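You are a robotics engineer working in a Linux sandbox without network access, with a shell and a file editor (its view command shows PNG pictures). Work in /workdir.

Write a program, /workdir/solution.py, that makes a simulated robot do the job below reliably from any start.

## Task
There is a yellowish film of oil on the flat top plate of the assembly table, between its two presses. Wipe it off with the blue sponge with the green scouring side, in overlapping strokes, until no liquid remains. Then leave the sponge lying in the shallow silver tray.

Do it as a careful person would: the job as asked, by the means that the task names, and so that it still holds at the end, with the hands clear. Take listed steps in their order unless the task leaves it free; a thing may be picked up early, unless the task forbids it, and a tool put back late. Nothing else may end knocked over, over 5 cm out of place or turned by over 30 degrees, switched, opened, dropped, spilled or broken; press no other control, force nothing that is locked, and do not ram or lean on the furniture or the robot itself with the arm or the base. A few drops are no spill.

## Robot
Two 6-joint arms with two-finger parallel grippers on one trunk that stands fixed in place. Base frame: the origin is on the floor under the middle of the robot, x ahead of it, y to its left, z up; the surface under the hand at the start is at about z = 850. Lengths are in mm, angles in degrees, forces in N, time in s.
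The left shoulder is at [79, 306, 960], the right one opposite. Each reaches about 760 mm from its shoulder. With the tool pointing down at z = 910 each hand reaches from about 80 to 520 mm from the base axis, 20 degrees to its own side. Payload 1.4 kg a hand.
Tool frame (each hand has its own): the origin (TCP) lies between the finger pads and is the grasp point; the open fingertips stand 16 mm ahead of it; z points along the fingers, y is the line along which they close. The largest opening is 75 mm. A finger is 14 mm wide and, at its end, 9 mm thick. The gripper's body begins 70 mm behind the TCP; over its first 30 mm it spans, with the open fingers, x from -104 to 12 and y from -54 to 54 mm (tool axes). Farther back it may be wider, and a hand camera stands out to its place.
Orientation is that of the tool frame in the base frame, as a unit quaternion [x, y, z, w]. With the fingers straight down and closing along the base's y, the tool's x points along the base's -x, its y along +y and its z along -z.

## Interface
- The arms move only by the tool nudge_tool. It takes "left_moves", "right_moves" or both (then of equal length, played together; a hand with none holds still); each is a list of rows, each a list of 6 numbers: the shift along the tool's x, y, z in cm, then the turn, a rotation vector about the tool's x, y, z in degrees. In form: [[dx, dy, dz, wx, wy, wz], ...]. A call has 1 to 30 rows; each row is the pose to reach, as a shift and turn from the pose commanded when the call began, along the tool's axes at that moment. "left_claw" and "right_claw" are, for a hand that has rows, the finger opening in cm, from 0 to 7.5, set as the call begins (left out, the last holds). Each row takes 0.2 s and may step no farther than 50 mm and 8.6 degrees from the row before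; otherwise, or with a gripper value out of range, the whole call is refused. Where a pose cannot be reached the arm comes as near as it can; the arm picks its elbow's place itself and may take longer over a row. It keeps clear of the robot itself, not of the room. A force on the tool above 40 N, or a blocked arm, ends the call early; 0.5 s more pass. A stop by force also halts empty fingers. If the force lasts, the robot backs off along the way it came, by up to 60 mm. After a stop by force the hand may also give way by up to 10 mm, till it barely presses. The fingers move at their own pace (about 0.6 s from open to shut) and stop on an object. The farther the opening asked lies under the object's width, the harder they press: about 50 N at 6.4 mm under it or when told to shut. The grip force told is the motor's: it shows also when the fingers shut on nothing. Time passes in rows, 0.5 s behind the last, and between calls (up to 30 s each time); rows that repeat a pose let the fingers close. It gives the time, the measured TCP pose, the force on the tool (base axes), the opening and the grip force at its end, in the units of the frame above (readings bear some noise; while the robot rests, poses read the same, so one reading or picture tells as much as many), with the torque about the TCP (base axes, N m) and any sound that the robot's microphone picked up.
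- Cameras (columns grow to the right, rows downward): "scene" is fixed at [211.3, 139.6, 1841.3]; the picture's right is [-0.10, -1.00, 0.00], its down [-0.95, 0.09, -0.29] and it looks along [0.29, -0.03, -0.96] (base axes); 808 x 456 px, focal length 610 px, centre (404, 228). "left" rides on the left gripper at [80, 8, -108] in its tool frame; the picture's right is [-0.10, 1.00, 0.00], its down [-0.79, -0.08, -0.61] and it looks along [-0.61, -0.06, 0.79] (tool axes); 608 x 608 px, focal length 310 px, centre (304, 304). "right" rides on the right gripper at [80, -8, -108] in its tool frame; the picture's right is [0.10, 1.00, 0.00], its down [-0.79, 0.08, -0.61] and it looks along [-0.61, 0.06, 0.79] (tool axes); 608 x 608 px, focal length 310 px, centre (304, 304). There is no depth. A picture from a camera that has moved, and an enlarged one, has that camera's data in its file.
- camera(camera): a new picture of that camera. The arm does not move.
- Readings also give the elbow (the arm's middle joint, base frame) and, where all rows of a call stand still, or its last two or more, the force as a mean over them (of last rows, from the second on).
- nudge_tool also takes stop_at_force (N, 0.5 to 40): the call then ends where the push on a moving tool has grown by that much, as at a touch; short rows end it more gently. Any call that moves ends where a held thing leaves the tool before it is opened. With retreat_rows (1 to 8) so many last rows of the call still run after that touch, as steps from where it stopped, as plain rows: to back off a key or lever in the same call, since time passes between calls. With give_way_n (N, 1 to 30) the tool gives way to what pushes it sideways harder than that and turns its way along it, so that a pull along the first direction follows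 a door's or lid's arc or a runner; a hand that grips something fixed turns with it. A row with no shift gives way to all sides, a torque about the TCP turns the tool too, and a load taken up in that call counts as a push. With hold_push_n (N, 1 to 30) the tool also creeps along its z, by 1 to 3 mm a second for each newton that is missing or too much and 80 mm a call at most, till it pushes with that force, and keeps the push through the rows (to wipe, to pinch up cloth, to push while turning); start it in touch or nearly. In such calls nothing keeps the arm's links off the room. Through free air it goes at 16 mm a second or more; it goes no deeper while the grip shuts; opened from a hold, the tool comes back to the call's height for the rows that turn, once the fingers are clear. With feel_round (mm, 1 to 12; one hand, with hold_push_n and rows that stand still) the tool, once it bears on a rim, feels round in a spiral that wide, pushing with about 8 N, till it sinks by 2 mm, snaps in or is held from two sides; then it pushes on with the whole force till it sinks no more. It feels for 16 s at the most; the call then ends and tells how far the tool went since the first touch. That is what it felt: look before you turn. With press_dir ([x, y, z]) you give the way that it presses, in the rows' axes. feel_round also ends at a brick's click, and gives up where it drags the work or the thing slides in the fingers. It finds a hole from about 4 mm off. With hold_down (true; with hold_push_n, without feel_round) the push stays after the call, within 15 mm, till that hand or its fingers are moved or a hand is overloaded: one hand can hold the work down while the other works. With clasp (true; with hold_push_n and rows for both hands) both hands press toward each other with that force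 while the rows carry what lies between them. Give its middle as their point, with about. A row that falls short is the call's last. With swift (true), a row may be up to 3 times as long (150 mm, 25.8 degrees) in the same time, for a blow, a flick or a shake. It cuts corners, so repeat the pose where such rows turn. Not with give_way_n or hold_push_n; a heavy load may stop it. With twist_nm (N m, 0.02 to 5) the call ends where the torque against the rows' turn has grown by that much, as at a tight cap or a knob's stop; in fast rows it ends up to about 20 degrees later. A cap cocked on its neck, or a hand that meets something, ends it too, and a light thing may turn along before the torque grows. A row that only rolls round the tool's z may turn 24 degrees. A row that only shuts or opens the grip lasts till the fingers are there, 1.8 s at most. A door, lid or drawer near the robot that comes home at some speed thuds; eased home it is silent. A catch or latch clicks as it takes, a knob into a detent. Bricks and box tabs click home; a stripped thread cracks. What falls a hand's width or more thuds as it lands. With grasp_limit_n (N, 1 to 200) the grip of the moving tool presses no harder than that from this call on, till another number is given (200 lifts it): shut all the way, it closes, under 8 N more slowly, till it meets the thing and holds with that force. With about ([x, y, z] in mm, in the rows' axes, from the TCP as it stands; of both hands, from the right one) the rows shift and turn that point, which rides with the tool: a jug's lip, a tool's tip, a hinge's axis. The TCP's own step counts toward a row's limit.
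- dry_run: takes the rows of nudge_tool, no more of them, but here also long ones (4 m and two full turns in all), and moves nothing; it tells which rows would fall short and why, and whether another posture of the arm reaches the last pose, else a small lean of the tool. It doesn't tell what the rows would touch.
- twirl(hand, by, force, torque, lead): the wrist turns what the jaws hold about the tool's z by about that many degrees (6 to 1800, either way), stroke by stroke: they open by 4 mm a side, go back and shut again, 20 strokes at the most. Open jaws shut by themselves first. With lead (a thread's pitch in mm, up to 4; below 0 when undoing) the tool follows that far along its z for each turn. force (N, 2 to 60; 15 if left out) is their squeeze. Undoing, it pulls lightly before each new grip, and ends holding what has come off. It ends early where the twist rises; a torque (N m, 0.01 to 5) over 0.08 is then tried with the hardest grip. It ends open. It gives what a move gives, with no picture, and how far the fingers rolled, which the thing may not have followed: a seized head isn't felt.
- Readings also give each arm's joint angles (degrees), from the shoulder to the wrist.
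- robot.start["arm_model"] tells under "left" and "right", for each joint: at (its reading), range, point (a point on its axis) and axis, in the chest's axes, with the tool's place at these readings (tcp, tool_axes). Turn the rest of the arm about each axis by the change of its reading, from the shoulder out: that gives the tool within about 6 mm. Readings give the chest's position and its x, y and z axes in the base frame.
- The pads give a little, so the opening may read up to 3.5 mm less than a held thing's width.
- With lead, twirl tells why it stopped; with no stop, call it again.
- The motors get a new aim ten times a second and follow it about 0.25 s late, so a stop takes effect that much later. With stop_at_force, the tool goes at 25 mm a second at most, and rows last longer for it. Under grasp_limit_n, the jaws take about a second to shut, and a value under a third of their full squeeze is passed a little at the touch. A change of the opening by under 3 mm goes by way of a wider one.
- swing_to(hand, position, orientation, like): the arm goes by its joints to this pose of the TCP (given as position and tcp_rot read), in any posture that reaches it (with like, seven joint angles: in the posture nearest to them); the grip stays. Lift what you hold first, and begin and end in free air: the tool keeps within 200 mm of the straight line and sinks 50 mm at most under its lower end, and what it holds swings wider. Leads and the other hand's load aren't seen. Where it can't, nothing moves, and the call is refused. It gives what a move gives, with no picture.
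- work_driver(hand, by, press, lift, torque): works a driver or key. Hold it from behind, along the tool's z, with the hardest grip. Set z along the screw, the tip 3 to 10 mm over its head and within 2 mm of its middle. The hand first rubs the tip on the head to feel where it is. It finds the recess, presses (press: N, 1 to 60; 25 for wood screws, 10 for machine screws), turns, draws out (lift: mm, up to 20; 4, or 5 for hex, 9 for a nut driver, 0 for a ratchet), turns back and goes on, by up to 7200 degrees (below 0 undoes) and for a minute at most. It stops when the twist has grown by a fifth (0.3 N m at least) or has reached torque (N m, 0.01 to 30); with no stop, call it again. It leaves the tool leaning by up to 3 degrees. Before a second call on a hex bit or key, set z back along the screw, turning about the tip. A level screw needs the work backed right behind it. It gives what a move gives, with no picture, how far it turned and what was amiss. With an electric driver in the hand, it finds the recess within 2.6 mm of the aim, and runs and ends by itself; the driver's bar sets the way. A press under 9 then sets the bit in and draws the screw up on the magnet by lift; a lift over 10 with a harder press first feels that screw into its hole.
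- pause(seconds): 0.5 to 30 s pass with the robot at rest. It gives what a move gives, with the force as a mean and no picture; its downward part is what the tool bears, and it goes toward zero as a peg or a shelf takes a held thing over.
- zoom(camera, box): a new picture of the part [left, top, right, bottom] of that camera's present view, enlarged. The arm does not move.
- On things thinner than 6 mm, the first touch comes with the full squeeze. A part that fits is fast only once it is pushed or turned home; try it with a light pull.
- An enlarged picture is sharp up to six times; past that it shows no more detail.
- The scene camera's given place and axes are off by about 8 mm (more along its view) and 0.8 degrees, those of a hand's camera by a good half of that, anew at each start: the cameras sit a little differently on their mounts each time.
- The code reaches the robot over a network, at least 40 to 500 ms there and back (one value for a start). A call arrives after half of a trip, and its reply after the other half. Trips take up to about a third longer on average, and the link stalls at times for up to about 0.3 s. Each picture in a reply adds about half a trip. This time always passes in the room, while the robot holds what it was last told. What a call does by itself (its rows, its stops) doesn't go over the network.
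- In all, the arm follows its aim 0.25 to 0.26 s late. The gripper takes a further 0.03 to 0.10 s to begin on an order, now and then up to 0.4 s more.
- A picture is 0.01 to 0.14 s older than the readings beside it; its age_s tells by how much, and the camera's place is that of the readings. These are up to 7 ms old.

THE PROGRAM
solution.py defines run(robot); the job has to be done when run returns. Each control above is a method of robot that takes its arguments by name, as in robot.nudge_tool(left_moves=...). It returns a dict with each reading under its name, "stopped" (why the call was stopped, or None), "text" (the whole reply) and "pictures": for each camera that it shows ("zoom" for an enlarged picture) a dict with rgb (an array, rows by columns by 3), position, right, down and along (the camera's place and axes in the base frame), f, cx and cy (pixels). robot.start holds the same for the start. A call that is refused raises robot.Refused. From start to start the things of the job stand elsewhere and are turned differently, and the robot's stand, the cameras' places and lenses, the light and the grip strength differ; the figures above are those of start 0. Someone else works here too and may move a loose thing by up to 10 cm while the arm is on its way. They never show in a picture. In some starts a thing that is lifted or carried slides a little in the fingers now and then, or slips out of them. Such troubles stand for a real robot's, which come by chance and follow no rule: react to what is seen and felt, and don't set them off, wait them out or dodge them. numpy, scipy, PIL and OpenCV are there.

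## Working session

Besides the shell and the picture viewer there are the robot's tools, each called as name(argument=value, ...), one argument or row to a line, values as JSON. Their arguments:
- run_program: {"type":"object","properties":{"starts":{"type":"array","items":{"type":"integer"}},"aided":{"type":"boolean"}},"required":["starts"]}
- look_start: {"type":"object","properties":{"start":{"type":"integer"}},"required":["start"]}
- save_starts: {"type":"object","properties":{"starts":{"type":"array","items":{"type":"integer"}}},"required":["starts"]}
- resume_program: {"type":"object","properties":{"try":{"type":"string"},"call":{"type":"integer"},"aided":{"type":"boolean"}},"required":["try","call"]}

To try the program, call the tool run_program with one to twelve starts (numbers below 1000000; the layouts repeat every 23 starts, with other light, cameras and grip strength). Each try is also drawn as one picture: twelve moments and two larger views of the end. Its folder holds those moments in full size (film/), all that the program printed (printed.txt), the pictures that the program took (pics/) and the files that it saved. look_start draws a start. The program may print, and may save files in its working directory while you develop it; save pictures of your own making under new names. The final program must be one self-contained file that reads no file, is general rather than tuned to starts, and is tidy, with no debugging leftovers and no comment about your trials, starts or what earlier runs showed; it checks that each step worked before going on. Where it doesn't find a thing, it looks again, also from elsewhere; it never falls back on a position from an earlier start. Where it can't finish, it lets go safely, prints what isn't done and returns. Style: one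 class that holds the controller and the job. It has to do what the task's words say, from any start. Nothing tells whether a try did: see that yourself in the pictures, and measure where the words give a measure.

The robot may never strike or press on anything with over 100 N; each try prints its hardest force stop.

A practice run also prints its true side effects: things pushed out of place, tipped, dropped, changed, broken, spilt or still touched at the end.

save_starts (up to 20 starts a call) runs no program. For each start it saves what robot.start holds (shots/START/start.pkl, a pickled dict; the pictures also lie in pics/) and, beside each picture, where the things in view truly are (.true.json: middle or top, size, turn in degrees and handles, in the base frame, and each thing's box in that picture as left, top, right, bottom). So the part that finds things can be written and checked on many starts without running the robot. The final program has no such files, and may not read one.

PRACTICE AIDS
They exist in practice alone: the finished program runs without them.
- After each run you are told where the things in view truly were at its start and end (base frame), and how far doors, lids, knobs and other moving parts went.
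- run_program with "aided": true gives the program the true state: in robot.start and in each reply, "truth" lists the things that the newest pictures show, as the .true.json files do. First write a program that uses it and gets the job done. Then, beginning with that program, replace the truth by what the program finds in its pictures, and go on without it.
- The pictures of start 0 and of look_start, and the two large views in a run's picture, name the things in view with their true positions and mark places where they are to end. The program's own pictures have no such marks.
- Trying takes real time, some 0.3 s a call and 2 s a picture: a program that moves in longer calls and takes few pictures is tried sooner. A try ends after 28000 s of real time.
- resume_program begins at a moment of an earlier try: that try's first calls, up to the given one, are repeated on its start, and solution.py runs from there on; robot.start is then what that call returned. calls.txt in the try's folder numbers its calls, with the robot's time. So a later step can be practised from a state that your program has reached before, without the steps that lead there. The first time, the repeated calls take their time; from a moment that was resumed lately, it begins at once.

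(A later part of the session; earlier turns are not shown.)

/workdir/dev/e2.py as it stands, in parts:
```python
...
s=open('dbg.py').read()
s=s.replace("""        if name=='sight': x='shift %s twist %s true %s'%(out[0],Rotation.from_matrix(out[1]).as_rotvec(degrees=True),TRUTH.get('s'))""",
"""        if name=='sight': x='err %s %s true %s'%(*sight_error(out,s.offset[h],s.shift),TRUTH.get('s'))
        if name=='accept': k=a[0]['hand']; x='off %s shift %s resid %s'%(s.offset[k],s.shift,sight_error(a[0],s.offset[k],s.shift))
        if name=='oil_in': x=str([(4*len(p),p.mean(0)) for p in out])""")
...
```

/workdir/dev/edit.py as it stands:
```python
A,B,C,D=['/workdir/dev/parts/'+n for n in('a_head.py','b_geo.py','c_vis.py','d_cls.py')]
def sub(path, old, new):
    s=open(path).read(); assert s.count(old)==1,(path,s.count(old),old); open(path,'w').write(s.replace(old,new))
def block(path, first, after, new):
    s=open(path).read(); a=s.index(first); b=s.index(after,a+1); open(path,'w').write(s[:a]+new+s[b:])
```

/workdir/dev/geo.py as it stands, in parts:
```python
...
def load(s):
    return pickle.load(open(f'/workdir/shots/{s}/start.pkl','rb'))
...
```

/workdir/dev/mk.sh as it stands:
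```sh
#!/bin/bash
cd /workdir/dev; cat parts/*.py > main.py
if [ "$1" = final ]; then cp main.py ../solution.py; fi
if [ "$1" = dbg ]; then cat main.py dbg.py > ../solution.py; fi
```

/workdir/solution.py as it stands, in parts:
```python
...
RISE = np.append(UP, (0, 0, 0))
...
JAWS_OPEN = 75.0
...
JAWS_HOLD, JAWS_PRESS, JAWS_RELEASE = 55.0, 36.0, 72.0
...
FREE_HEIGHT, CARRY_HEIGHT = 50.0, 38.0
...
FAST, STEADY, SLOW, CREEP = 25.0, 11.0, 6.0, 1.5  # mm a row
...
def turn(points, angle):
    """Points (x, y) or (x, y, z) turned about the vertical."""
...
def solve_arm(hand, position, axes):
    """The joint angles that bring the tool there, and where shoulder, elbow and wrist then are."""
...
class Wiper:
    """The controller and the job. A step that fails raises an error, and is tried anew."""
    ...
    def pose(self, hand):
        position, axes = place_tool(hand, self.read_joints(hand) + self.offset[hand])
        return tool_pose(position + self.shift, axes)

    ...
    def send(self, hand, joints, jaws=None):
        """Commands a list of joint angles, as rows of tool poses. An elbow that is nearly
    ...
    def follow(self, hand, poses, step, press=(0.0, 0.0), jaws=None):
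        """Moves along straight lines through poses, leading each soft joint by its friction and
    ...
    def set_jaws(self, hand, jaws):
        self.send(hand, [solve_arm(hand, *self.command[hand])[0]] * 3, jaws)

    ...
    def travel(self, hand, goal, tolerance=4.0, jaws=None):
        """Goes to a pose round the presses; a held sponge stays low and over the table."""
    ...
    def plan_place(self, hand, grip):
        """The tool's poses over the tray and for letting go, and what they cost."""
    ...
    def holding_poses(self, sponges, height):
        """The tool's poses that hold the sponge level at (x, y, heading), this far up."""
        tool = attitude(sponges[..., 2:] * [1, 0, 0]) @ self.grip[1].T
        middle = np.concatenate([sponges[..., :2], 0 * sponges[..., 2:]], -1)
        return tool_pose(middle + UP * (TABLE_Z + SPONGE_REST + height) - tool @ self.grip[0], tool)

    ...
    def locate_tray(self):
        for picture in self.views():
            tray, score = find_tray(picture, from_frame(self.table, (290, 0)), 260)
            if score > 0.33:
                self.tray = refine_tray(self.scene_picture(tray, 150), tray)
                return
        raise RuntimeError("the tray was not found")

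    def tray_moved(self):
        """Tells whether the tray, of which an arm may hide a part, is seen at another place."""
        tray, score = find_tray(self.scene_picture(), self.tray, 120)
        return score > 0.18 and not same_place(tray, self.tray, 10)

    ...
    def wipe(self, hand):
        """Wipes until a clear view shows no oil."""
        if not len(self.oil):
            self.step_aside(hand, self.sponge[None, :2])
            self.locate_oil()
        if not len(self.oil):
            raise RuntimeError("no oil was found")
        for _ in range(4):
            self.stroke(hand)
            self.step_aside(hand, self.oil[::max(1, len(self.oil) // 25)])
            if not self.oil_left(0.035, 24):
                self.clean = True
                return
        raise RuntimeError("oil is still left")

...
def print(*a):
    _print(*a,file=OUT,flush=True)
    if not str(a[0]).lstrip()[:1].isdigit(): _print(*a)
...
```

```bash
cd /workdir/dev; python3 - <<'E'
from edit import *
sub(D,"""        for _ in range(4):
            self.stroke(hand)
""","""        for _ in range(4):
            if self.tray_moved():
                self.locate_tray()
            self.stroke(hand)
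""")
E
cat > inj.py <<'E'

FAULT=[None]; DONE=set()
def once(k):
    if FAULT[0]==k and k not in DONE: DONE.add(k); print('FAULT',k); return True
def slip(s,h):
    j=[solve_arm(h,*s.command[h])[0]]*4
    s.send(h,j,JAWS_OPEN)
    p=s.pose(h); s.follow(h,p+20*RISE,SLOW); s.set_jaws(h,JAWS_HOLD)
    raise InterruptedError('injected slip')
_stroke=Wiper.stroke
def stroke(s,h):
    if once('drop_lift'): slip(s,h)
    if once('drop_oil'):
        m=s.oil.mean(0); s.travel(h,s.holding_poses(np.r_[m,s.pose(h)[3]],CARRY_HEIGHT)); slip(s,h)
    _stroke(s,h)
Wiper.stroke=stroke
_place=Wiper.place
def place(s,h):
    for k,back in(('drop_rim',55),('drop_rim2',25),('drop_rim3',85)):
        if once(k):
            over=s.plan_place(h,s.grip)[0][0]; over[:2]+=turn([-back,0],over[3]); s.travel(h,over); slip(s,h)
    if once('shift_tray'):
        f=s.locate_tray
        def g(): f(); s.tray=s.tray+(-50,45,15); del s.locate_tray
        s.locate_tray=g
    _place(s,h)
Wiper.place=place
_pick=Wiper.pick
def pick(s,h,sp):
    if once('shift_sponge'): d=np.array([20,-60,-15]); s.sponge=s.sponge+d; sp=sp+d
    _pick(s,h,sp)
Wiper.pick=pick
_views=Wiper.views
def views(s):
    import inspect
    caller=inspect.stack()[1].function
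    for i,p in enumerate(_views(s)):
        if FAULT[0]=='blind' and i<2 and (caller,i) not in DONE and caller in('locate_sponge','locate_oil'): DONE.add((caller,i)); print('FAULT blind',caller,i); continue
        yield p
Wiper.views=views
_run=run
def run(robot):
    FAULT[0]=TABLE.get(tuple(robot.start['right_position'])); _run(robot)
E
cat > mkinj.py <<'E'
import sys,pickle,subprocess
subprocess.run(['./mk.sh','dbg'])
T={tuple(pickle.load(open(f'/workdir/shots/{a.split(":")[0]}/start.pkl','rb'))['right_position']):a.split(':')[1] for a in sys.argv[1:]}
open('../solution.py','a').write(open('inj.py').read()+'TABLE=%r\n'%T)
E
python3 mkinj.py 0:drop_lift 1:drop_rim 9:drop_rim2 7:drop_oil 5:shift_sponge 4:shift_tray 18:blind 8:drop_rim3; tail -2 ../solution.py
```

```text
    FAULT[0]=TABLE.get(tuple(robot.start['right_position'])); _run(robot)
TABLE={(486.0, -189.1, 881.2): 'drop_lift', (485.0, -193.2, 880.4): 'drop_rim', (487.6, -187.7, 882.0): 'drop_rim2', (306.6, -300.0, 884.4): 'drop_oil', (389.2, -223.5, 885.7): 'shift_sponge', (483.0, -186.7, 881.9): 'shift_tray', (303.0, -299.9, 884.1): 'blind', (389.5, -223.4, 885.9): 'drop_rim3'}
```

run_program(
  starts=[0,1,9,7,5,4,18,8],
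  aided=true,
)

```text
start 0: the program ran to its end; ended at 285 s after 104 calls; force stops 0; side effects: none; picture: runs/027_start0/film.png
truly, at the start (base frame, mm): sponge middle [459.0, 102.0, 866.0]; weighing tray top [650.0, -79.0, 854.0], turned 88.0 degrees; weighing tray middle [650.0, -79.0, 858.0], turned 88.0 degrees; right press ram middle [778.0, -286.0, 948.0], slid to 0.0 (shut 0.0, open 50.0)
truly, at the end (base frame, mm): sponge middle [648.0, -40.0, 870.0]; weighing tray top [650.0, -79.0, 854.0], turned 88.0 degrees
truly, parts that move: right press ram slides from 0 (shut) to 50 (open) mm: 0 at the start, 0 to 0 on the way, 0 at the end; left press ram slides from 0 (shut) to 50 (open) mm: 0 at the start, 0 to 0 on the way, 0 at the end
FAULT drop_lift
Checking the grip: injected slip.
Trying anew: the sponge is not between the fingers.
The oil is wiped off.
The sponge lies in the tray.

start 1: the program ran to its end; ended at 261 s after 85 calls; force stops 0; side effects: none; picture: runs/027_start1/film.png
truly, at the start (base frame, mm): sponge middle [454.0, 110.0, 866.0]; weighing tray top [658.0, -46.0, 854.0], turned -131.0 degrees; weighing tray middle [658.0, -46.0, 858.0], turned -131.0 degrees; right press ram middle [728.0, -286.0, 948.0], slid to 0.0 (shut 0.0, open 50.0); left press ram middle [745.0, 180.0, 950.0], slid to 0.0 (shut 0.0, open 50.0)
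truly, at the end (base frame, mm): sponge middle [620.0, -85.0, 870.0]; weighing tray top [658.0, -46.0, 854.0], turned -131.0 degrees; left press ram middle [745.0, 180.0, 950.0], slid to 0.0 (shut 0.0, open 50.0)
truly, parts that move: right press ram slides from 0 (shut) to 50 (open) mm: 0 at the start, 0 to 0 on the way, 0 at the end; left press ram slides from 0 (shut) to 50 (open) mm: 0 at the start, 0 to 0 on the way, 0 at the end; left closing rod turns from 0 (shut) to 80 (open) degrees: -0 at the start, -0 to -0 on the way, -0 at the end
FAULT drop_rim
Checking the grip: injected slip.
Trying anew: the sponge is not between the fingers.
The oil is wiped off.
The sponge lies in the tray.

start 9: the program ran to its end; ended at 235 s after 82 calls; force stops 0; side effects: none; picture: runs/027_start9/film.png
truly, at the start (base frame, mm): sponge middle [350.0, 110.0, 866.0]; weighing tray top [624.0, -132.0, 854.0], turned 97.0 degrees; weighing tray middle [624.0, -132.0, 858.0], turned 97.0 degrees; right press ram middle [728.0, -286.0, 948.0], slid to 0.0 (shut 0.0, open 50.0)
truly, at the end (base frame, mm): sponge middle [614.0, -91.0, 870.0]; weighing tray top [624.0, -132.0, 854.0], turned 97.0 degrees
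truly, parts that move: right press ram slides from 0 (shut) to 50 (open) mm: 0 at the start, 0 to 0 on the way, 0 at the end; left press ram slides from 0 (shut) to 50 (open) mm: 0 at the start, 0 to 0 on the way, 0 at the end; left closing rod turns from 0 (shut) to 80 (open) degrees: -0 at the start, -0 to -0 on the way, -0 at the end
FAULT drop_rim2
Checking the grip: injected slip.
Trying anew: the sponge is not between the fingers.
The oil is wiped off.
The sponge lies in the tray.

start 7: the program ran to its end; ended at 240 s after 100 calls; force stops 0; side effects: none; picture: runs/027_start7/film.png
truly, at the start (base frame, mm): sponge middle [437.0, 88.0, 866.0]; weighing tray top [651.0, -141.0, 854.0], turned -86.0 degrees; weighing tray middle [651.0, -141.0, 858.0], turned -86.0 degrees
truly, at the end (base frame, mm): sponge middle [649.0, -82.0, 870.0]; weighing tray top [653.0, -140.0, 854.0], turned -87.0 degrees
truly, parts that move: left press ram slides from 0 (shut) to 50 (open) mm: 0 at the start, 0 to 0 on the way, 0 at the end; right press ram slides from 0 (shut) to 50 (open) mm: 0 at the start, 0 to 0 on the way, 0 at the end
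FAULT drop_oil
Checking the grip: injected slip.
Trying anew: the sponge is not between the fingers.
The oil is wiped off.
The sponge lies in the tray.

start 5: the program ran to its end; ended at 266 s after 103 calls; force stops 0; side effects: none; picture: runs/027_start5/film.png
truly, at the start (base frame, mm): sponge middle [442.0, -15.0, 866.0]; weighing tray top [716.0, -63.0, 854.0], turned 8.0 degrees; weighing tray middle [716.0, -63.0, 858.0], turned 8.0 degrees; right press ram middle [728.0, -386.0, 948.0], slid to 0.0 (shut 0.0, open 50.0)
truly, at the end (base frame, mm): sponge middle [672.0, -76.0, 870.0]; weighing tray top [716.0, -63.0, 854.0], turned 8.0 degrees
truly, parts that move: right press ram slides from 0 (shut) to 50 (open) mm: 0 at the start, 0 to 0 on the way, 0 at the end; left press ram slides from 0 (shut) to 50 (open) mm: 0 at the start, 0 to 0 on the way, 0 at the end
FAULT shift_sponge
Trying anew: the sponge is not where it lay.
The oil is wiped off.
The sponge lies in the tray.

start 4: the program ran to its end; ended at 268 s after 99 calls; force stops 0; side effects: none; picture: runs/027_start4/film.png
truly, at the start (base frame, mm): sponge middle [466.0, 108.0, 866.0]; weighing tray top [666.0, -73.0, 854.0], turned -86.0 degrees; weighing tray middle [666.0, -73.0, 858.0], turned -86.0 degrees; right press ram middle [728.0, -286.0, 948.0], slid to 0.0 (shut 0.0, open 50.0); left press ram middle [745.0, 180.0, 950.0], slid to 0.0 (shut 0.0, open 50.0)
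truly, at the end (base frame, mm): sponge middle [666.0, -58.0, 870.0]; weighing tray top [666.0, -73.0, 854.0], turned -86.0 degrees; left press ram middle [745.0, 180.0, 950.0], slid to 0.0 (shut 0.0, open 50.0)
truly, parts that move: right press ram slides from 0 (shut) to 50 (open) mm: 0 at the start, 0 to 0 on the way, 0 at the end; left press ram slides from 0 (shut) to 50 (open) mm: 0 at the start, 0 to 0 on the way, 0 at the end
FAULT shift_tray
The oil is wiped off.
The sponge lies in the tray.

start 18: the program ran to its end; ended at 328 s after 117 calls; force stops 0; side effects: none; picture: runs/027_start18/film.png
truly, at the start (base frame, mm): sponge middle [559.0, 23.0, 866.0]; weighing tray top [748.0, -134.0, 854.0], turned -162.0 degrees
truly, at the end (base frame, mm): sponge middle [709.0, -145.0, 870.0]; weighing tray top [748.0, -134.0, 854.0], turned -162.0 degrees
truly, parts that move: left press ram slides from 0 (shut) to 50 (open) mm: 0 at the start, 0 to 0 on the way, 0 at the end; right press ram slides from 0 (shut) to 50 (open) mm: 0 at the start, 0 to 0 on the way, 0 at the end
FAULT blind locate_sponge 0
FAULT blind locate_sponge 1
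FAULT blind locate_oil 0
FAULT blind locate_oil 1
Trying anew: the sponge has been moved.
The oil is wiped off.
The sponge lies in the tray.

start 8: the program ran to its end; ended at 1192 s after 399 calls; force stops 0; side effects: weighing tray was pushed out of place; picture: runs/027_start8/film.png
truly, at the start (base frame, mm): sponge middle [457.0, 3.0, 866.0]; weighing tray top [726.0, -138.0, 854.0], turned -64.0 degrees; weighing tray middle [726.0, -138.0, 858.0], turned -64.0 degrees; right press ram middle [728.0, -386.0, 948.0], slid to 0.0 (shut 0.0, open 50.0)
truly, at the end (base frame, mm): sponge middle [758.0, -107.0, 876.0]; weighing tray top [853.0, -148.0, 854.0], turned -79.0 degrees
truly, parts that move: right press ram slides from 0 (shut) to 50 (open) mm: 0 at the start, 0 to 0 on the way, 0 at the end; left press ram slides from 0 (shut) to 50 (open) mm: 0 at the start, 0 to 0 on the way, 0 at the end
FAULT drop_rim3
Checking the grip: injected slip.
Trying anew: the sponge is not between the fingers.
The oil is wiped off.
Not done: the sponge does not lie in the tray.
```

```bash
cd /workdir/dev; grep -v ' send ' ../runs/027_start8/dbg.txt | cut -c1-220 | sed -n '/FAULT/,$p' | head -120; echo; grep -v ' send ' ../runs/027_start1/dbg.txt | cut -c1-220 | sed -n '/FAULT/,$p' | head -60
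```

```text
FAULT drop_rim3
170.0 plan_place r [651.2 -98.5 876.3  26.4  -0.1  45. ] price 5.4
176.5  follow r err [-0.1 -0.5  2.4 -0.1  0.1  0.2] press  F [-4.5, -2.5, -1.5] true [ 613.  -123.   909.    25.7  925. ]
176.5 travel r want [ 567.1 -139.   910.1   26.4   -0.1   45. ] err [-0.1 -0.5  2.4 -0.1  0.1  0.2] room 69
180.2 follow r err [ 0.7 -0.1 -1.5  0.   0.  -0. ] press  F [1.6, 0.1, -2.2] true [ 612.  -124.   875.    22.7  899. ]
Checking the grip: injected slip.
Trying anew: the sponge is not between the fingers.
188.8 let_go r 
202.1   follow r err [ 2.2 -0.7 -0.2 -0.1  0.  -0. ] press  F [0.4, 2.0, -2.1] true [ 612.  -124.   875.    22.7  899. ]
202.1  travel r want [ 210.  -380.   986.    27.5    0.    27.5] err [ 2.2 -0.7 -0.2 -0.1  0.  -0. ] room 75
203.0 park r 
203.0 locate_tray   [ 702.  -141.2  116.5] true [ 726. -138.  -64.]
203.0 locate_sponge   [ 590.  -129.3   20. ] true [ 612.  -124.   875.    22.7  899. ] margin -87.8 truemargin -88.1
203.0  oil_in   [] view 1.00
203.0 oil_left   False
222.0   follow r err [ 2.9 -3.   6.9  0.  -0.5  0.9] press  F [-1.3, 0.4, 0.2] true [ 612.  -124.   875.    22.7  899. ]
223.1  travel r want [ 550.8 -149.   932.    24.     0.    52.5] err [ 1.2 -0.4  2.2  0.6 -0.4  0.4] room 69
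223.1  sight r err [-0.1  0.4  3. ] [ 0. -0.  0.] true [ 612.  -124.   875.    22.7  899. ]
223.1  accept   off [-0.   0.5  0.2  2.   2.3 -1.7] shift [-14.6   1.8   0. ] resid (array([ 0.1, -0.2,  0.6]), array([ 0., -0.,  0.]))
225.7   follow r err [-2.5  1.4 -4.4  0.3  0.1 -0.7] press  F [-7.6, -1.4, -1.1] true [ 612.  -124.   875.    22.7  899. ]
226.8  go r want [ 587.4 -132.7  912.    24.     0.    52.5] err [-0.8 -1.2 -2.  -0.2 -0.1 -0.4] room 48
228.7  follow r err [ 1.   1.   4.7 -0.4  0.   0.5] press  F [0.4, 0.9, 1.8] true [ 612.  -124.   874.    22.7  899. ]
230.5  follow r err [-2.2 -0.6 -3.6 -0.3  0.2 -0.4] press (0, 3.0) F [-1.3, -0.4, 3.5] true [ 610.  -125.   872.    22.4  899. ]
238.1  follow r err [-5.2  2.8 -2.5  0.   0.8 -0.9] press (3.0, 3.0) F [-9.3, -0.8, 2.7] true [ 705.  -110.   873.    27.1  902. ]
239.8  follow r err [2.1 3.3 7.1 0.2 0.3 1. ] press (3.0, 0) F [-9.1, -1.9, -0.2] true [ 713.  -110.   876.    27.9  902. ]
241.7   follow r err [-0.5  1.9 -6.2  0.2  0.1 -0.3] press  F [5.6, 1.6, 0.1] true [ 712.  -109.   876.    27.4  902. ]
241.7  let_go r 
241.7 drag   
258.8   follow r err [ 0.3 -0.2  0.8 -0.4 -0.2 -0. ] press  F [2.0, -0.4, 1.4] true [ 712.  -109.   876.    27.4  902. ]
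258.8  travel r want [ 210.  -380.   985.7   21.2    0.    25.4] err [ 0.3 -0.2  0.8 -0.4 -0.2 -0. ] room 77
259.8 park r 
259.8 locate_tray   [ 784.  -141.2  104.5] true [ 810. -138.  -76.]
259.8 locate_sponge   [ 690.  -113.3   25. ] true [ 712.  -109.   876.    27.4  902. ] margin -78.1 truemargin -82.9
259.8  oil_in   [] view 1.00
259.8 oil_left   False
279.2   follow r err [-2.  -0.1  0.6 -0.   0.2 -0.1] press  F [-6.2, -2.2, 0.0] true [ 712.  -109.   876.    27.4  902. ]
279.2  travel r want [ 621.3 -140.4  932.    18.3    0.    54. ] err [-2.  -0.1  0.6 -0.   0.2 -0.1] room 65
279.2  sight r err [ 1.1 -1.7  1.7] [ 0. -0.  0.] true [ 712.  -109.   876.    27.4  902. ]
279.2  accept   off [ 0.2  0.6 -0.   2.3  2.2 -1.7] shift [-14.6   1.1   0. ] resid (array([ 0.3, -0.3,  0.6]), array([ 0., -0.,  0.]))
281.9   follow r err [0.7 0.2 1.  0.  0.1 0.2] press  F [-7.5, -1.5, -0.5] true [ 712.  -109.   876.    27.4  902. ]
281.9  go r want [ 659.3 -127.9  912.    18.3    0.    54. ] err [0.7 0.2 1.  0.  0.1 0.2] room 45
284.1  follow r err [-0.6  0.7 -1.4  0.   0.1  0.2] press  F [-0.3, -0.2, 1.8] true [ 712.  -109.   876.    27.4  902. ]
285.8  follow r err [-0.9  0.3 -7.5 -0.   0.1 -1.1] press (0, 3.0) F [-9.9, -4.0, 1.6] true [ 711.  -109.   874.    27.4  903. ]
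293.8  follow r err [-6.3  2.9 -8.5  1.1  0.1 -2.2] press (3.0, 3.0) F [-9.8, -1.5, 2.0] true [ 751.  -117.   874.    19.8  904. ]
295.6  follow r err [-0.5  1.   1.1  0.1  0.  -0. ] press (3.0, 0) F [-4.4, -0.5, -1.4] true [ 760.  -119.   877.    19.4  905. ]
297.7   follow r err [-0.5 -1.1 -7.9 -0.  -0.1 -0.8] press  F [8.9, 2.6, 0.5] true [ 758.  -120.   877.    19.4  904. ]
297.7  let_go r 
297.7 drag   
317.9   follow r err [-0.9  2.1 -0.6  0.4  0.   0.1] press  F [1.3, -0.2, 1.9] true [ 758.  -120.   877.    19.4  904. ]
317.9  travel r want [ 210.  -380.   988.9   17.3    0.    26.8] err [-0.9  2.1 -0.6  0.4  0.   0.1] room 74
318.8 park r 
318.8 locate_tray   [ 823.  -151.2  101.5] true [ 848. -148.  -78.]
318.8 locate_sponge   [ 736.  -124.3   17. ] true [ 758.  -120.   877.    19.4  904. ] margin -72.5 truemargin -75.4
318.8  oil_in   [] view 1.00
318.8 oil_left   False
339.7   follow r err [ 0.6  0.2  0.3 -0.1 -0.2 -0.1] press  F [-7.1, -2.0, -0.6] true [ 758.  -120.   877.    19.4  904. ]
339.7  travel r want [ 665.8 -147.6  932.    18.     0.    54. ] err [ 0.6  0.2  0.3 -0.1 -0.2 -0.1] room 65
339.7  sight r err [ 0.7 -0.3  2.4] [ 0. -0.  0.] true [ 758.  -120.   877.    19.4  904. ]
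339.7  accept   off [ 0.2  1.  -0.3  2.4  2.2 -1.7] shift [-15.2   0.3   0. ] resid (array([ 0.4, -0.3,  0.7]), array([ 0., -0.,  0.]))
346.8   follow r err [ 0.2  0.1  0.8  0.2 -0.1  0.2] press  F [-9.4, -2.6, -0.3] true [ 758.  -120.   877.    19.4  904. ]
346.8  go r want [ 703.8 -135.3  912.    18.     0.    54. ] err [ 0.2  0.1  0.8  0.2 -0.1  0.2] room 21
350.1  follow r err [ 1.9  1.3 -2.8 -0.1  0.2  0.3] press  F [8.6, 1.0, 1.0] true [ 759.  -120.   876.    19.4  904. ]
351.8  follow r err [-1.3  0.  -8.5 -0.   0.1 -0.9] press (0, 3.0) F [8.6, 1.5, 2.4] true [ 757.  -120.   875.    19.6  905. ]
354.7  follow r err [-4.3  4.  -8.9  1.1  0.8 -1.4] press (3.0, 3.0) F [-9.6, -1.4, 1.6] true [ 759.  -126.   876.    16.9  905. ]
356.4  follow r err [ 0.8 -0.8  1.3  0.1  0.7  0.2] press (3.0, 0) F [-6.2, -0.1, -2.0] true [ 763.  -130.   877.    15.5  904. ]
358.7   follow r err [ 1.4 -3.4 -9.3 -0.4  0.  -0.7] press  F [10.4, 2.9, 1.2] true [ 762.  -131.   877.    14.9  904. ]
358.7  let_go r 
358.7 drag   
377.1   follow r err [ 0.2 -1.7  1.6 -0.6 -0.1  0. ] press  F [1.3, -0.5, 0.1] true [ 762.  -131.   877.    14.9  904. ]
377.1  travel r want [ 210.  -380.   987.8   15.1    0.    26.1] err [ 0.2 -1.7  1.6 -0.6 -0.1  0. ] room 77
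378.0 park r 
378.0 locate_tray   [ 823.  -151.2  101.5] true [ 848. -148.  -78.]
378.0 locate_sponge   [ 739.  -135.3   12. ] true [ 762.  -131.   877.    14.9  904. ] margin -69.8 truemargin -72.2
378.0  oil_in   [] view 1.00
378.0 oil_left   False
397.7   follow r err [-0.3 -0.  -3.6  0.1  0.4 -0.6] press  F [-6.0, -1.0, -1.4] true [ 762.  -131.   877.    14.9  904. ]
397.7  travel r want [ 666.4 -149.2  932.    12.6    0.    54. ] err [-0.3 -0.  -3.6  0.1  0.4 -0.6] room 63
397.7  sight r err [ 0.3 -1.1  1. ] [ 0. -0.  0.] true [ 762.  -131.   877.    14.9  904. ]
397.7  accept   off [ 0.3  1.  -0.3  2.4  2.2 -1.7] shift [-14.9  -0.1   0. ] resid (array([ 0.4, -0.4,  0.7]), array([ 0., -0.,  0.]))
404.6   follow r err [ 0.2  1.   2.7 -0.2 -0.1  0.5] press  F [-9.1, -2.4, -1.2] true [ 762.  -131.   877.    14.9  904. ]
406.1  go r want [ 705.4 -140.5  912.    12.6    0.    54. ] err [ 0.5 -0.2  2.2  0.1 -0.4  0.4] room 24
409.4  follow r err [ 1.5 -0.3 -5.6  0.1 -0.  -0.2] press  F [-5.0, -1.2, -1.2] true [ 762.  -131.   876.    14.3  905. ]
411.1  follow r err [ -0.4  -1.5 -10.2  -0.2  -0.2  -1. ] press (0, 3.0) F [8.5, 2.0, 3.0] true [ 761.  -131.   875.    14.3  905. ]
413.6  follow r err [-2.2 -8.5 -8.  -0.6 -0.8 -1.7] press (3.0, 3.0) F [-1.2, -1.6, 2.2] true [ 760.  -129.   876.    13.7  905. ]
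415.5  follow r err [ 1.3 -4.2 -4.8 -0.4 -0.4 -0.4] press (3.0, 0) F [2.6, -0.1, 0.3] true [ 762.  -124.   876.    13.1  905. ]
417.8   follow r err [ -0.1  -0.6 -17.7   0.1  -0.2  -1.6] press  F [-1.0, -0.3, -2.1] true [ 760.  -124.   877.    13.6  904. ]
417.8  let_go r 
417.8 drag   
436.0   follow r err [ 1.5 -0.4  2.5  0.   0.5 -0.4] press  F [0.5, 0.1, -0.8] true [ 760.  -124.   877.    13.6  904. ]
436.0  travel r want [ 210.  -380.   991.1   12.4    0.    25.1] err [ 1.5 -0.4  2.5  0.   0.5 -0.4] room 84
437.0 park r 
437.0 locate_tray   [ 823.  -151.2  101.5] true [ 849. -148.  -78.]
437.0 locate_sponge   [ 740.  -128.3   11. ] true [ 760.  -124.   877.    13.6  904. ] margin -67.5 truemargin -73.2
437.0  oil_in   [] view 1.00
437.0 oil_left   False
456.5   follow r err [-0.5 -0.4 -6.1  0.2 -0.2 -0.7] press  F [-11.2, -2.7, -2.4] true [ 760.  -124.   877.    13.6  904. ]
457.6  travel r want [ 668.7 -147.9  932.    17.1    0.    54. ] err [ 0.1 -0.6 -0.8  0.1 -0.1 -0.7] room 66
457.6  sight r err [-1.4 -0.3  1.5] [ 0. -0.  0.] true [ 760.  -124.   877.    13.6  904. ]
457.6  accept   off [ 0.3  1.1 -0.3  2.2  2.1 -1.6] shift [-13.3  -1.2   0. ] resid (array([ 0.1, -0.3,  0.8]), array([ 0., -0.,  0.]))
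466.4   follow r err [1.  0.2 2.7 0.1 0.1 0.3] press  F [-9.1, -1.9, -0.7] true [ 760.  -124.   877.    13.6  904. ]
474.0  go r want [ 706.9 -136.1  912.    17.1    0.    54. ] err [-0.   0.   1.7  0.   0.   0.4] room 19
477.3  follow r err [-1.4 -0.  -2.4 -0.   0.1 -0.7] press  F [-0.2, 0.2, 0.5] true [ 760.  -124.   877.    13.6  904. ]
479.0  follow r err [-4.  -0.7 -7.4 -0.2  0.  -1.6] press (0, 3.0) F [9.9, 2.1, 3.5] true [ 760.  -125.   876.    13.7  905. ]
481.2  follow r err [-3.9 -6.7 -8.2 -0.9 -0.5 -2. ] press (3.0, 3.0) F [-8.9, -3.3, 0.8] true [ 759.  -123.   876.    12.4  904. ]
482.9  follow r err [-1.3 -3.4 -2.3 -0.4 -0.2 -0.8] press (3.0, 0) F [-3.6, -1.6, -1.0] true [ 761.  -120.   877.    11.8  904. ]
485.0   follow r err [-1.4  0.2 -9.9 -0.2  0.  -1.2] press  F [-9.6, -3.0, -3.0] true [ 760.  -120.   877.    11.1  904. ]
485.0  let_go r 
485.0 drag   
504.5   follow r err [-1.2 -0.2 -0.7 -0.2  0.4 -0.8] press  F [0.2, 2.9, -2.5] true [ 760.  -120.   877.    11.1  904. ]
504.5  travel r want [ 210.  -380.   997.5   23.     0.    30. ] err [-1.2 -0.2 -0.7 -0.2  0.4 -0.8] room 74
505.5 park r 
505.5 locate_tray   [ 823.  -151.2  101.5] true [ 849. -148.  -78.]
505.5 locate_sponge   [ 741.  -124.3    9. ] true [ 760.  -120.   877.    11.1  904. ] margin -66.5 truemargin -72.1
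505.5  oil_in   [] view 1.00
505.5 oil_left   False
527.2   follow r err [-1.6 -2.   4.7  0.2 -0.   0. ] press  F [-8.7, -2.7, -0.2] true [ 760.  -120.   877.    11.1  904. ]
528.3  travel r want [ 668.7 -140.5  932.    12.7    0.    54. ] err [ 1.5 -1.3 -0.2  0.1  0.1 -0.1] room 65
528.3  sight r err [-1.3 -0.8  0.1] [ 0. -0.  0.] true [ 760.  -120.   877.    11.1  904. ]
528.3  accept   off [ 0.4  1.  -0.2  2.1  2.  -1.5] shift [-11.9  -2.3   0. ] resid (array([-0.1, -0.3,  0.8]), array([ 0., -0.,  0.]))
537.8   follow r err [-0.1  2.3  4.4 -0.  -0.   0.4] press  F [-9.6, -2.1, -0.9] true [ 760.  -120.   877.    11.1  904. ]

FAULT drop_rim
153.6 plan_place r [616.6 -81.7 875.9  47.2  -0.1  44.4] price 0.0
166.8  follow r err [-1.   0.1 -0.6 -0.3  0.3 -0.3] press  F [-8.6, -0.8, -0.8] true [ 589.  -107.   906.    47.3  922. ]
166.8 travel r want [ 571.3 -125.2  909.9   47.2   -0.1   44.4] err [-1.   0.1 -0.6 -0.3  0.3 -0.3] room -2
170.7 follow r err [ 1.7  0.3 -2.9  0.2 -0.1 -0. ] press  F [-0.2, 0.3, -1.0] true [ 591.  -104.   878.    50.3  901. ]
Checking the grip: injected slip.
Trying anew: the sponge is not between the fingers.
179.8 let_go r 
199.6   follow r err [ 2.9 -1.8  0.   0.3 -0.3  0.3] press  F [-0.1, 2.7, -2.4] true [ 591.  -104.   878.    50.3  901. ]
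199.6  travel r want [ 210.  -380.   980.3   10.3    0.    21.9] err [ 2.9 -1.8  0.   0.3 -0.3  0.3] room 77
200.6 park r 
200.6 locate_tray   [655.  -39.8  49.5] true [ 658.  -46. -131.]
200.6 locate_sponge   [593.  -94.7  53. ] true [ 591.  -104.   878.    50.3  901. ] margin -18.9 truemargin -23.7
200.6  oil_in   [] view 1.00
200.6 oil_left   False
225.0   follow r err [-0.1  0.2  5.7 -0.1  0.3  0.5] press  F [-1.5, -1.0, 0.3] true [ 591.  -104.   878.    50.3  901. ]
226.3  travel r want [553.5 -92.9 932.    5.5   0.   46. ] err [-0.   0.4  1.7  0.2  0.2 -0.1] room 71
226.3  sight r err [-2.2 -9.   6.7] [-0.  0. -0.] true [ 591.  -104.   878.    50.3  901. ]
226.3  accept   off [ 0.4  0.2  0.4 -1.8  0.8 -0.1] shift [-4.  10.2  0. ] resid (array([ 0.1, -0.7,  0.7]), array([-0.,  0., -0.]))
229.1   follow r err [-1.4 -0.4 -1.6 -0.1 -0.  -0.3] press  F [-5.4, -2.2, 0.3] true [ 591.  -104.   878.    50.3  901. ]
229.1  go r want [593.4 -89.1 912.    5.5   0.   46. ] err [-1.4 -0.4 -1.6 -0.1 -0.  -0.3] room 65
231.1  follow r err [ 2.4  0.9  4.7 -0.1  0.3  0.7] press  F [-0.5, -0.1, 2.9] true [ 592.  -104.   877.    50.7  903. ]
232.9  follow r err [ 1.4 -0.3 -1.4  0.  -0.1  0.3] press (0, 3.0) F [-4.8, -2.6, 2.3] true [ 592.  -104.   876.    49.8  903. ]
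235.6  follow r err [-3.5 -4.6 -4.4 -0.2 -1.2 -1.1] press (3.0, 3.0) F [-7.6, -3.6, 2.0] true [617.  -89.  870.   48.6 888. ]
237.5  follow r err [ 0.5 -0.6  0.5 -0.4 -0.1  0.2] press (3.0, 0) F [-5.1, -2.8, -0.1] true [620.  -86.  870.   49.1 886. ]
239.7   follow r err [ 0.6  0.2 -7.   0.3 -0.2 -0.6] press  F [0.8, -0.1, -3.1] true [620.  -85.  870.   49.5 886. ]
239.7  let_go r 
239.7 drag   
256.4   follow r err [ 0.4 -1.2 -0.7 -0.2 -0.1 -0.4] press  F [-0.6, 2.3, -2.0] true [620.  -85.  870.   49.5 886. ]
256.4  travel r want [ 210.  -380.   977.6    7.9    0.    21.5] err [ 0.4 -1.2 -0.7 -0.2 -0.1 -0.4] room 77
257.5 park r 
257.5 locate_tray   [655.  -38.8  49.5] true [ 658.  -46. -131.]
257.5 locate_sponge   [617.  -78.7  49. ] true [620.  -85.  870.   49.5 886. ] margin 9.3 truemargin 9.9
257.5  oil_in   [] view 1.00
257.5 oil_left   False
The oil is wiped off.
The sponge lies in the tray.
```

View /workdir/runs/027_start8/film.png

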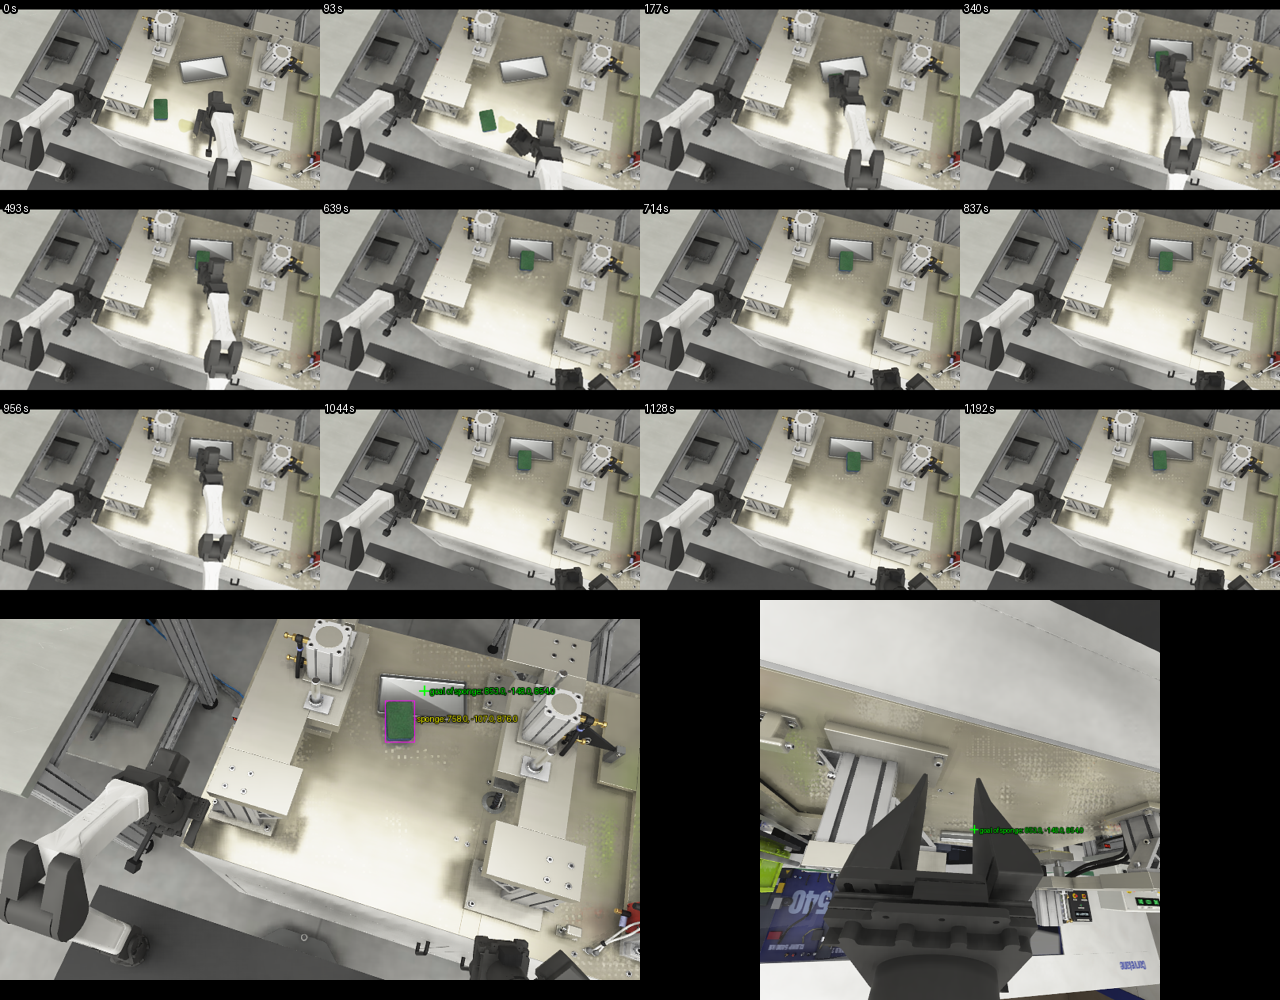

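```bash
cd /workdir/dev; for d in ../runs/024* ../runs/025* ../runs/026* ../runs/027*; do echo $(basename $d) $(grep locate_sponge $d/dbg.txt | tail -1 | sed 's/.*margin \(.*\) truemargin \(.*\)/\1 \2/') $(grep 'plan_place' $d/dbg.txt | tail -3 | sed 's/.*plan_place \(.\).*price/\1/'); done; grep -v ' send ' ../runs/027_start9/dbg.txt | cut -c1-220 | sed -n '/FAULT/,$p' | head -40; grep -v ' send ' ../runs/027_start18/dbg.txt | cut -c1-220 | head -40
```

```text
024_start1 19.8 20.4 r 0.0 l 7.4 r 0.0
024_start11 6.6 5.5 r 8.9 l 2702.4 r 8.2
024_start13 18.6 18.1 r 1.9 l 17.2 r 2.4
024_start14 20.5 19.6 r 11.8 l 0.0 l 0.0
024_start5 20.3 20.5 r 1.4 l 46.6 r 1.7
024_start6 5.6 5.7 r 6.0 l 45.5 r 5.7
024_start7 7.2 8.5 r 5.4 l 5.7 r 5.3
024_start9 5.6 5.7 r 5.6 l 4.9 r 5.7
025_start107 18.9 nan r 4.9 l 13.0 r 4.8
025_start108 17.8 nan r 7.1 l 0.0 l 0.0
025_start110 22.1 nan r 0.3 l 272.7 r 0.3
025_start111 7.2 nan r 4.5 l 0.0 r 4.6
025_start112 22.0 nan r 0.1 l 0.0 r 0.1
025_start113 7.7 nan r 7.7 l 648.5 r 7.3
025_start114 17.7 nan r 7.3 l 6.1 r 7.3
025_start118 8.4 nan r 5.3 l 1.9 r 5.3
026_start230 15.4 nan r 3.9 l 6.7 r 4.4
026_start232 5.6 nan r 10.6 l 2695.5 r 10.5
026_start233 4.5 nan r 5.3 l 2.0 r 5.3
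026_start234 7.4 nan r 5.3 l 8.6 r 5.4
026_start238 5.3 nan r 5.8 l 150.5 r 5.4
026_start240 9.9 nan r 6.6 l 718.2 r 8.5
026_start241 5.5 nan r 7.9 l 2629.3 r 7.1
026_start242 18.3 nan r 2.5 l 12.8 r 2.7
026_start247 7.3 nan r 11.0 l 20.6 r 11.7
026_start249 13.7 nan r 4.6 l 0.0 r 5.1
026_start251 8.9 nan r 7.9 l 718.3 r 6.7
026_start252 15.6 nan r 7.1 l 6.3 r 7.3
027_start0 14.5 14.1 r 4.9 l 6.9 r 4.9
027_start1 9.3 9.9 r 0.0 l 7.0 r 0.0
027_start18 22.8 23.3 r 0.2 l 104.6 r 0.0
027_start4 9.4 8.4 l 7.4 r 5.4 r 5.6
027_start5 16.8 17.7 r 1.5 l 51.8 r 1.3
027_start7 8.3 7.6 r 6.0 l 5.9 r 5.3
027_start8 -75.9 -78.9 r 5.7 l 148.8 r 5.4
027_start9 11.9 12.2 r 5.4 l 4.8 r 5.4
FAULT drop_rim2
131.9 plan_place r [ 586.1 -105.8  876.9    7.     0.2   44.9] price 5.4
139.2  follow r err [ 0.   0.3 -0.9  0.1  0.4  0.2] press  F [-5.2, -1.9, 0.1] true [ 586.  -101.   909.     5.1  926. ]
139.2 travel r want [ 553.3 -111.8  910.9    7.     0.2   44.9] err [ 0.   0.3 -0.9  0.1  0.4  0.2] room 49
142.8 follow r err [ 1.3  0.7  1.8 -0.2 -0.3  0. ] press  F [0.0, -0.7, -2.3] true [ 592.  -105.   877.    11.2  901. ]
Checking the grip: injected slip.
Trying anew: the sponge is not between the fingers.
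151.3 let_go r 
166.3   follow r err [ 0.2 -1.7  0.7  0.3 -0.  -0.5] press  F [-0.4, 2.7, -2.0] true [ 592.  -105.   877.    11.2  901. ]
166.3  travel r want [ 210.  -380.   988.    13.3    0.    24.5] err [ 0.2 -1.7  0.7  0.3 -0.  -0.5] room 79
167.2 park r 
167.2 locate_tray   [ 615.  -135.2   96.5] true [ 624. -132.   97.]
167.2 locate_sponge   [ 588.  -107.3   14. ] true [ 592.  -105.   877.    11.2  901. ] margin -16.9 truemargin -20.6
167.2  oil_in   [] view 1.00
167.2 oil_left   False
190.3   follow r err [1.6 0.4 5.5 0.1 0.6 0.7] press  F [-5.5, -2.1, -0.8] true [ 592.  -105.   877.    11.2  901. ]
191.4  travel r want [555.  -93.8 932.  -16.4   0.   45.4] err [ 0.3  0.2 -0.8  0.1 -0.3 -0.2] room 74
191.4  sight r err [-4.6 -8.5  3.6] [-0.  0. -0.] true [ 592.  -105.   877.    11.2  901. ]
191.4  accept   off [ 0.5  0.4  0.5 -0.2  0.5  6.9] shift [-0.9 -8.3  0. ] resid (array([ 0.1, -0.5,  0.4]), array([-0.,  0., -0.]))
193.8   follow r err [-1.9  0.1  0.6  0.1  0.2 -0.2] press  F [-5.2, -2.6, 1.5] true [ 592.  -105.   877.    11.2  901. ]
193.8  go r want [ 593.4 -105.   912.   -16.4    0.    45.4] err [-1.9  0.1  0.6  0.1  0.2 -0.2] room 53
195.9  follow r err [ 0.7 -1.6  2.3 -0.5 -0.1  0.2] press  F [-1.4, 0.3, 2.0] true [ 593.  -104.   877.    11.8  901. ]
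197.6  follow r err [-0.9 -1.1 -3.8 -0.1 -0.4 -0.3] press (0, 3.0) F [-0.4, 0.0, 2.9] true [ 593.  -104.   876.    11.9  902. ]
209.6  follow r err [ 1.2 -3.9 -5.2 -0.8 -0.1 -1.2] press (3.0, 3.0) F [-7.2, -1.5, 1.5] true [613.  -92.  870.   81.2 887. ]
211.4  follow r err [ 1.  -1.  -1.1 -0.2 -0.3 -0.4] press (3.0, 0) F [6.9, 1.4, 0.7] true [614.  -91.  870.   84.3 886. ]
213.4   follow r err [ 1.7  0.  -3.3 -0.3  0.2 -0.1] press  F [0.3, 1.3, -1.9] true [614.  -91.  870.   84.3 886. ]
213.4  let_go r 
213.4 drag   
231.8   follow r err [ 1.1 -1.4 -2.3  0.1  0.2 -0.4] press  F [1.9, -1.7, 2.6] true [614.  -91.  870.   84.3 886. ]
231.8  travel r want [ 211.3 -380.   989.    14.1    0.    26.3] err [ 1.1 -1.4 -2.3  0.1  0.2 -0.4] room 75
232.7 park r 
232.7 locate_tray   [ 615.  -135.2   96.5] true [ 624. -132.   97.]
232.7 locate_sponge   [605.  -94.3  84. ] true [614.  -91.  870.   84.3 886. ] margin 11.9 truemargin 12.2
232.7  oil_in   [] view 1.00
232.7 oil_left   False
The oil is wiped off.
The sponge lies in the tray.
  0.0 locate_table   [389.  -76.8  -0.2] 18
 15.5   follow r err [-0.8  0.1  2.7 -0.  -0.2  0.3] press  F [0.5, 1.0, -1.9] true [559.   23.  866.    9.7 882. ]
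 15.5  travel r want [ 210.  -380.   977.3   12.     0.    19. ] err [-0.8  0.1  2.7 -0.  -0.2  0.3] room 75
 16.3 park r 
 16.3 locate_tray   [ 734.  -120.8   18. ] true [ 748. -134. -162.]
FAULT blind locate_sponge 0
FAULT blind locate_sponge 1
 28.5   follow r err [-0.4  1.1 -1.9  0.1 -0.4 -0.3] press  F [-4.1, -2.8, -2.0] true [559.   23.  866.    9.7 882. ]
 28.5  travel r want [398.9 -96.8 980.    0.    0.   12. ] err [-0.4  1.1 -1.9  0.1 -0.4 -0.3] room 61
 40.2    follow r err [-0.2  1.  -0.9 -0.1 -0.2  0.1] press  F [-0.5, 2.0, -1.9] true [559.   23.  866.    9.7 882. ]
 40.2   travel r want [ 214.1 -380.   986.6   11.7    0.    24.4] err [-0.2  1.  -0.9 -0.1 -0.2  0.1] room 77
 41.0  park r 
 41.0 locate_sponge   [549.   28.3   9. ] true [559.   23.  866.    9.7 882. ] margin -179.6 truemargin -188.0
FAULT blind locate_oil 0
FAULT blind locate_oil 1
 52.9   follow r err [ 0.4 -1.7  1.6  0.1 -0.1  0.3] press  F [-4.6, -4.4, -2.6] true [559.   23.  866.    9.7 882. ]
 52.9  travel r want [398.9 -96.8 980.    0.    0.   12. ] err [ 0.4 -1.7  1.6  0.1 -0.1  0.3] room 62
 62.0    follow r err [-2.9  0.4 -2.7 -0.2  0.6 -0.5] press  F [2.5, 0.7, 0.7] true [559.   23.  866.    9.7 882. ]
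 62.0   travel r want [ 213.9 -380.   941.8   15.9    0.     0. ] err [-2.9  0.4 -2.7 -0.2  0.6 -0.5] room 74
 62.8  park r 
 62.8  oil_in   []
 71.7   follow r err [-0.4  1.6 -0.2  0.3  0.4  0.1] press  F [-5.5, -3.9, -1.8] true [559.   23.  866.    9.7 882. ]
 71.7  travel r want [399.1 -56.8 980.   45.    0.   12. ] err [-0.4  1.6 -0.2  0.3  0.4  0.1] room 57
 81.5    follow r err [-0.3  0.4 -0.   0.1 -0.2 -0. ] press  F [0.2, 0.4, 0.6] true [559.   23.  866.    9.7 882. ]
 81.5   travel r want [ 211.6 -380.   966.6   14.1    0.    11.8] err [-0.3  0.4 -0.   0.1 -0.2 -0. ] room 75
 82.2  park r 
 82.2  oil_in   [(3800, array([519.8, -84.3]))]
 82.2 locate_oil   3800 mm2 (array([ 483. , -125.5]), array([551. , -47.5]))
 82.2 plan_place r [ 675.  -137.8  877.    16.6   -0.    44. ] price 0.0
 82.2 plan_place l [ 641.  -113.   899.2  -60.    21.8   59. ] price 44.4
101.7    follow r err [-0.3 -1.4  0.8 -0.1 -0.1  0.1] press  F [-5.5, -1.9, -1.3] true [559.   23.  866.    9.7 882. ]
101.7   travel r want [532.8 -16.6 961.   65.8   0.   44. ] err [-0.3 -1.4  0.8 -0.1 -0.1  0.1] room 74
101.7   sight r err [11.3 -7.1 -4.7] [-0.7  1.2  1.9] true [559.   23.  866.    9.7 882. ]
112.7     follow r err [-1.7 -0.1  0.5 -0.3  0.1 -0.5] press  F [0.9, 0.7, 1.1] true [559.   23.  866.    9.7 882. ]
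112.7    travel r want [ 216.  -380.   945.    18.9    0.     0.9] err [-1.7 -0.1  0.5 -0.3  0.1 -0.5] room 75
113.5   park r 
113.5   locate_sponge   [548.   34.3   9. ] true [559.   23.  866.    9.7 882. ] margin -185.6 truemargin -188.0
Trying anew: the sponge has been moved.
113.5 locate_tray   [ 734.  -120.8   18. ] true [ 748. -134. -162.]
113.5 locate_sponge   [548.   34.3   9. ] true [559.   23.  866.    9.7 882. ] margin -185.6 truemargin -188.0
```

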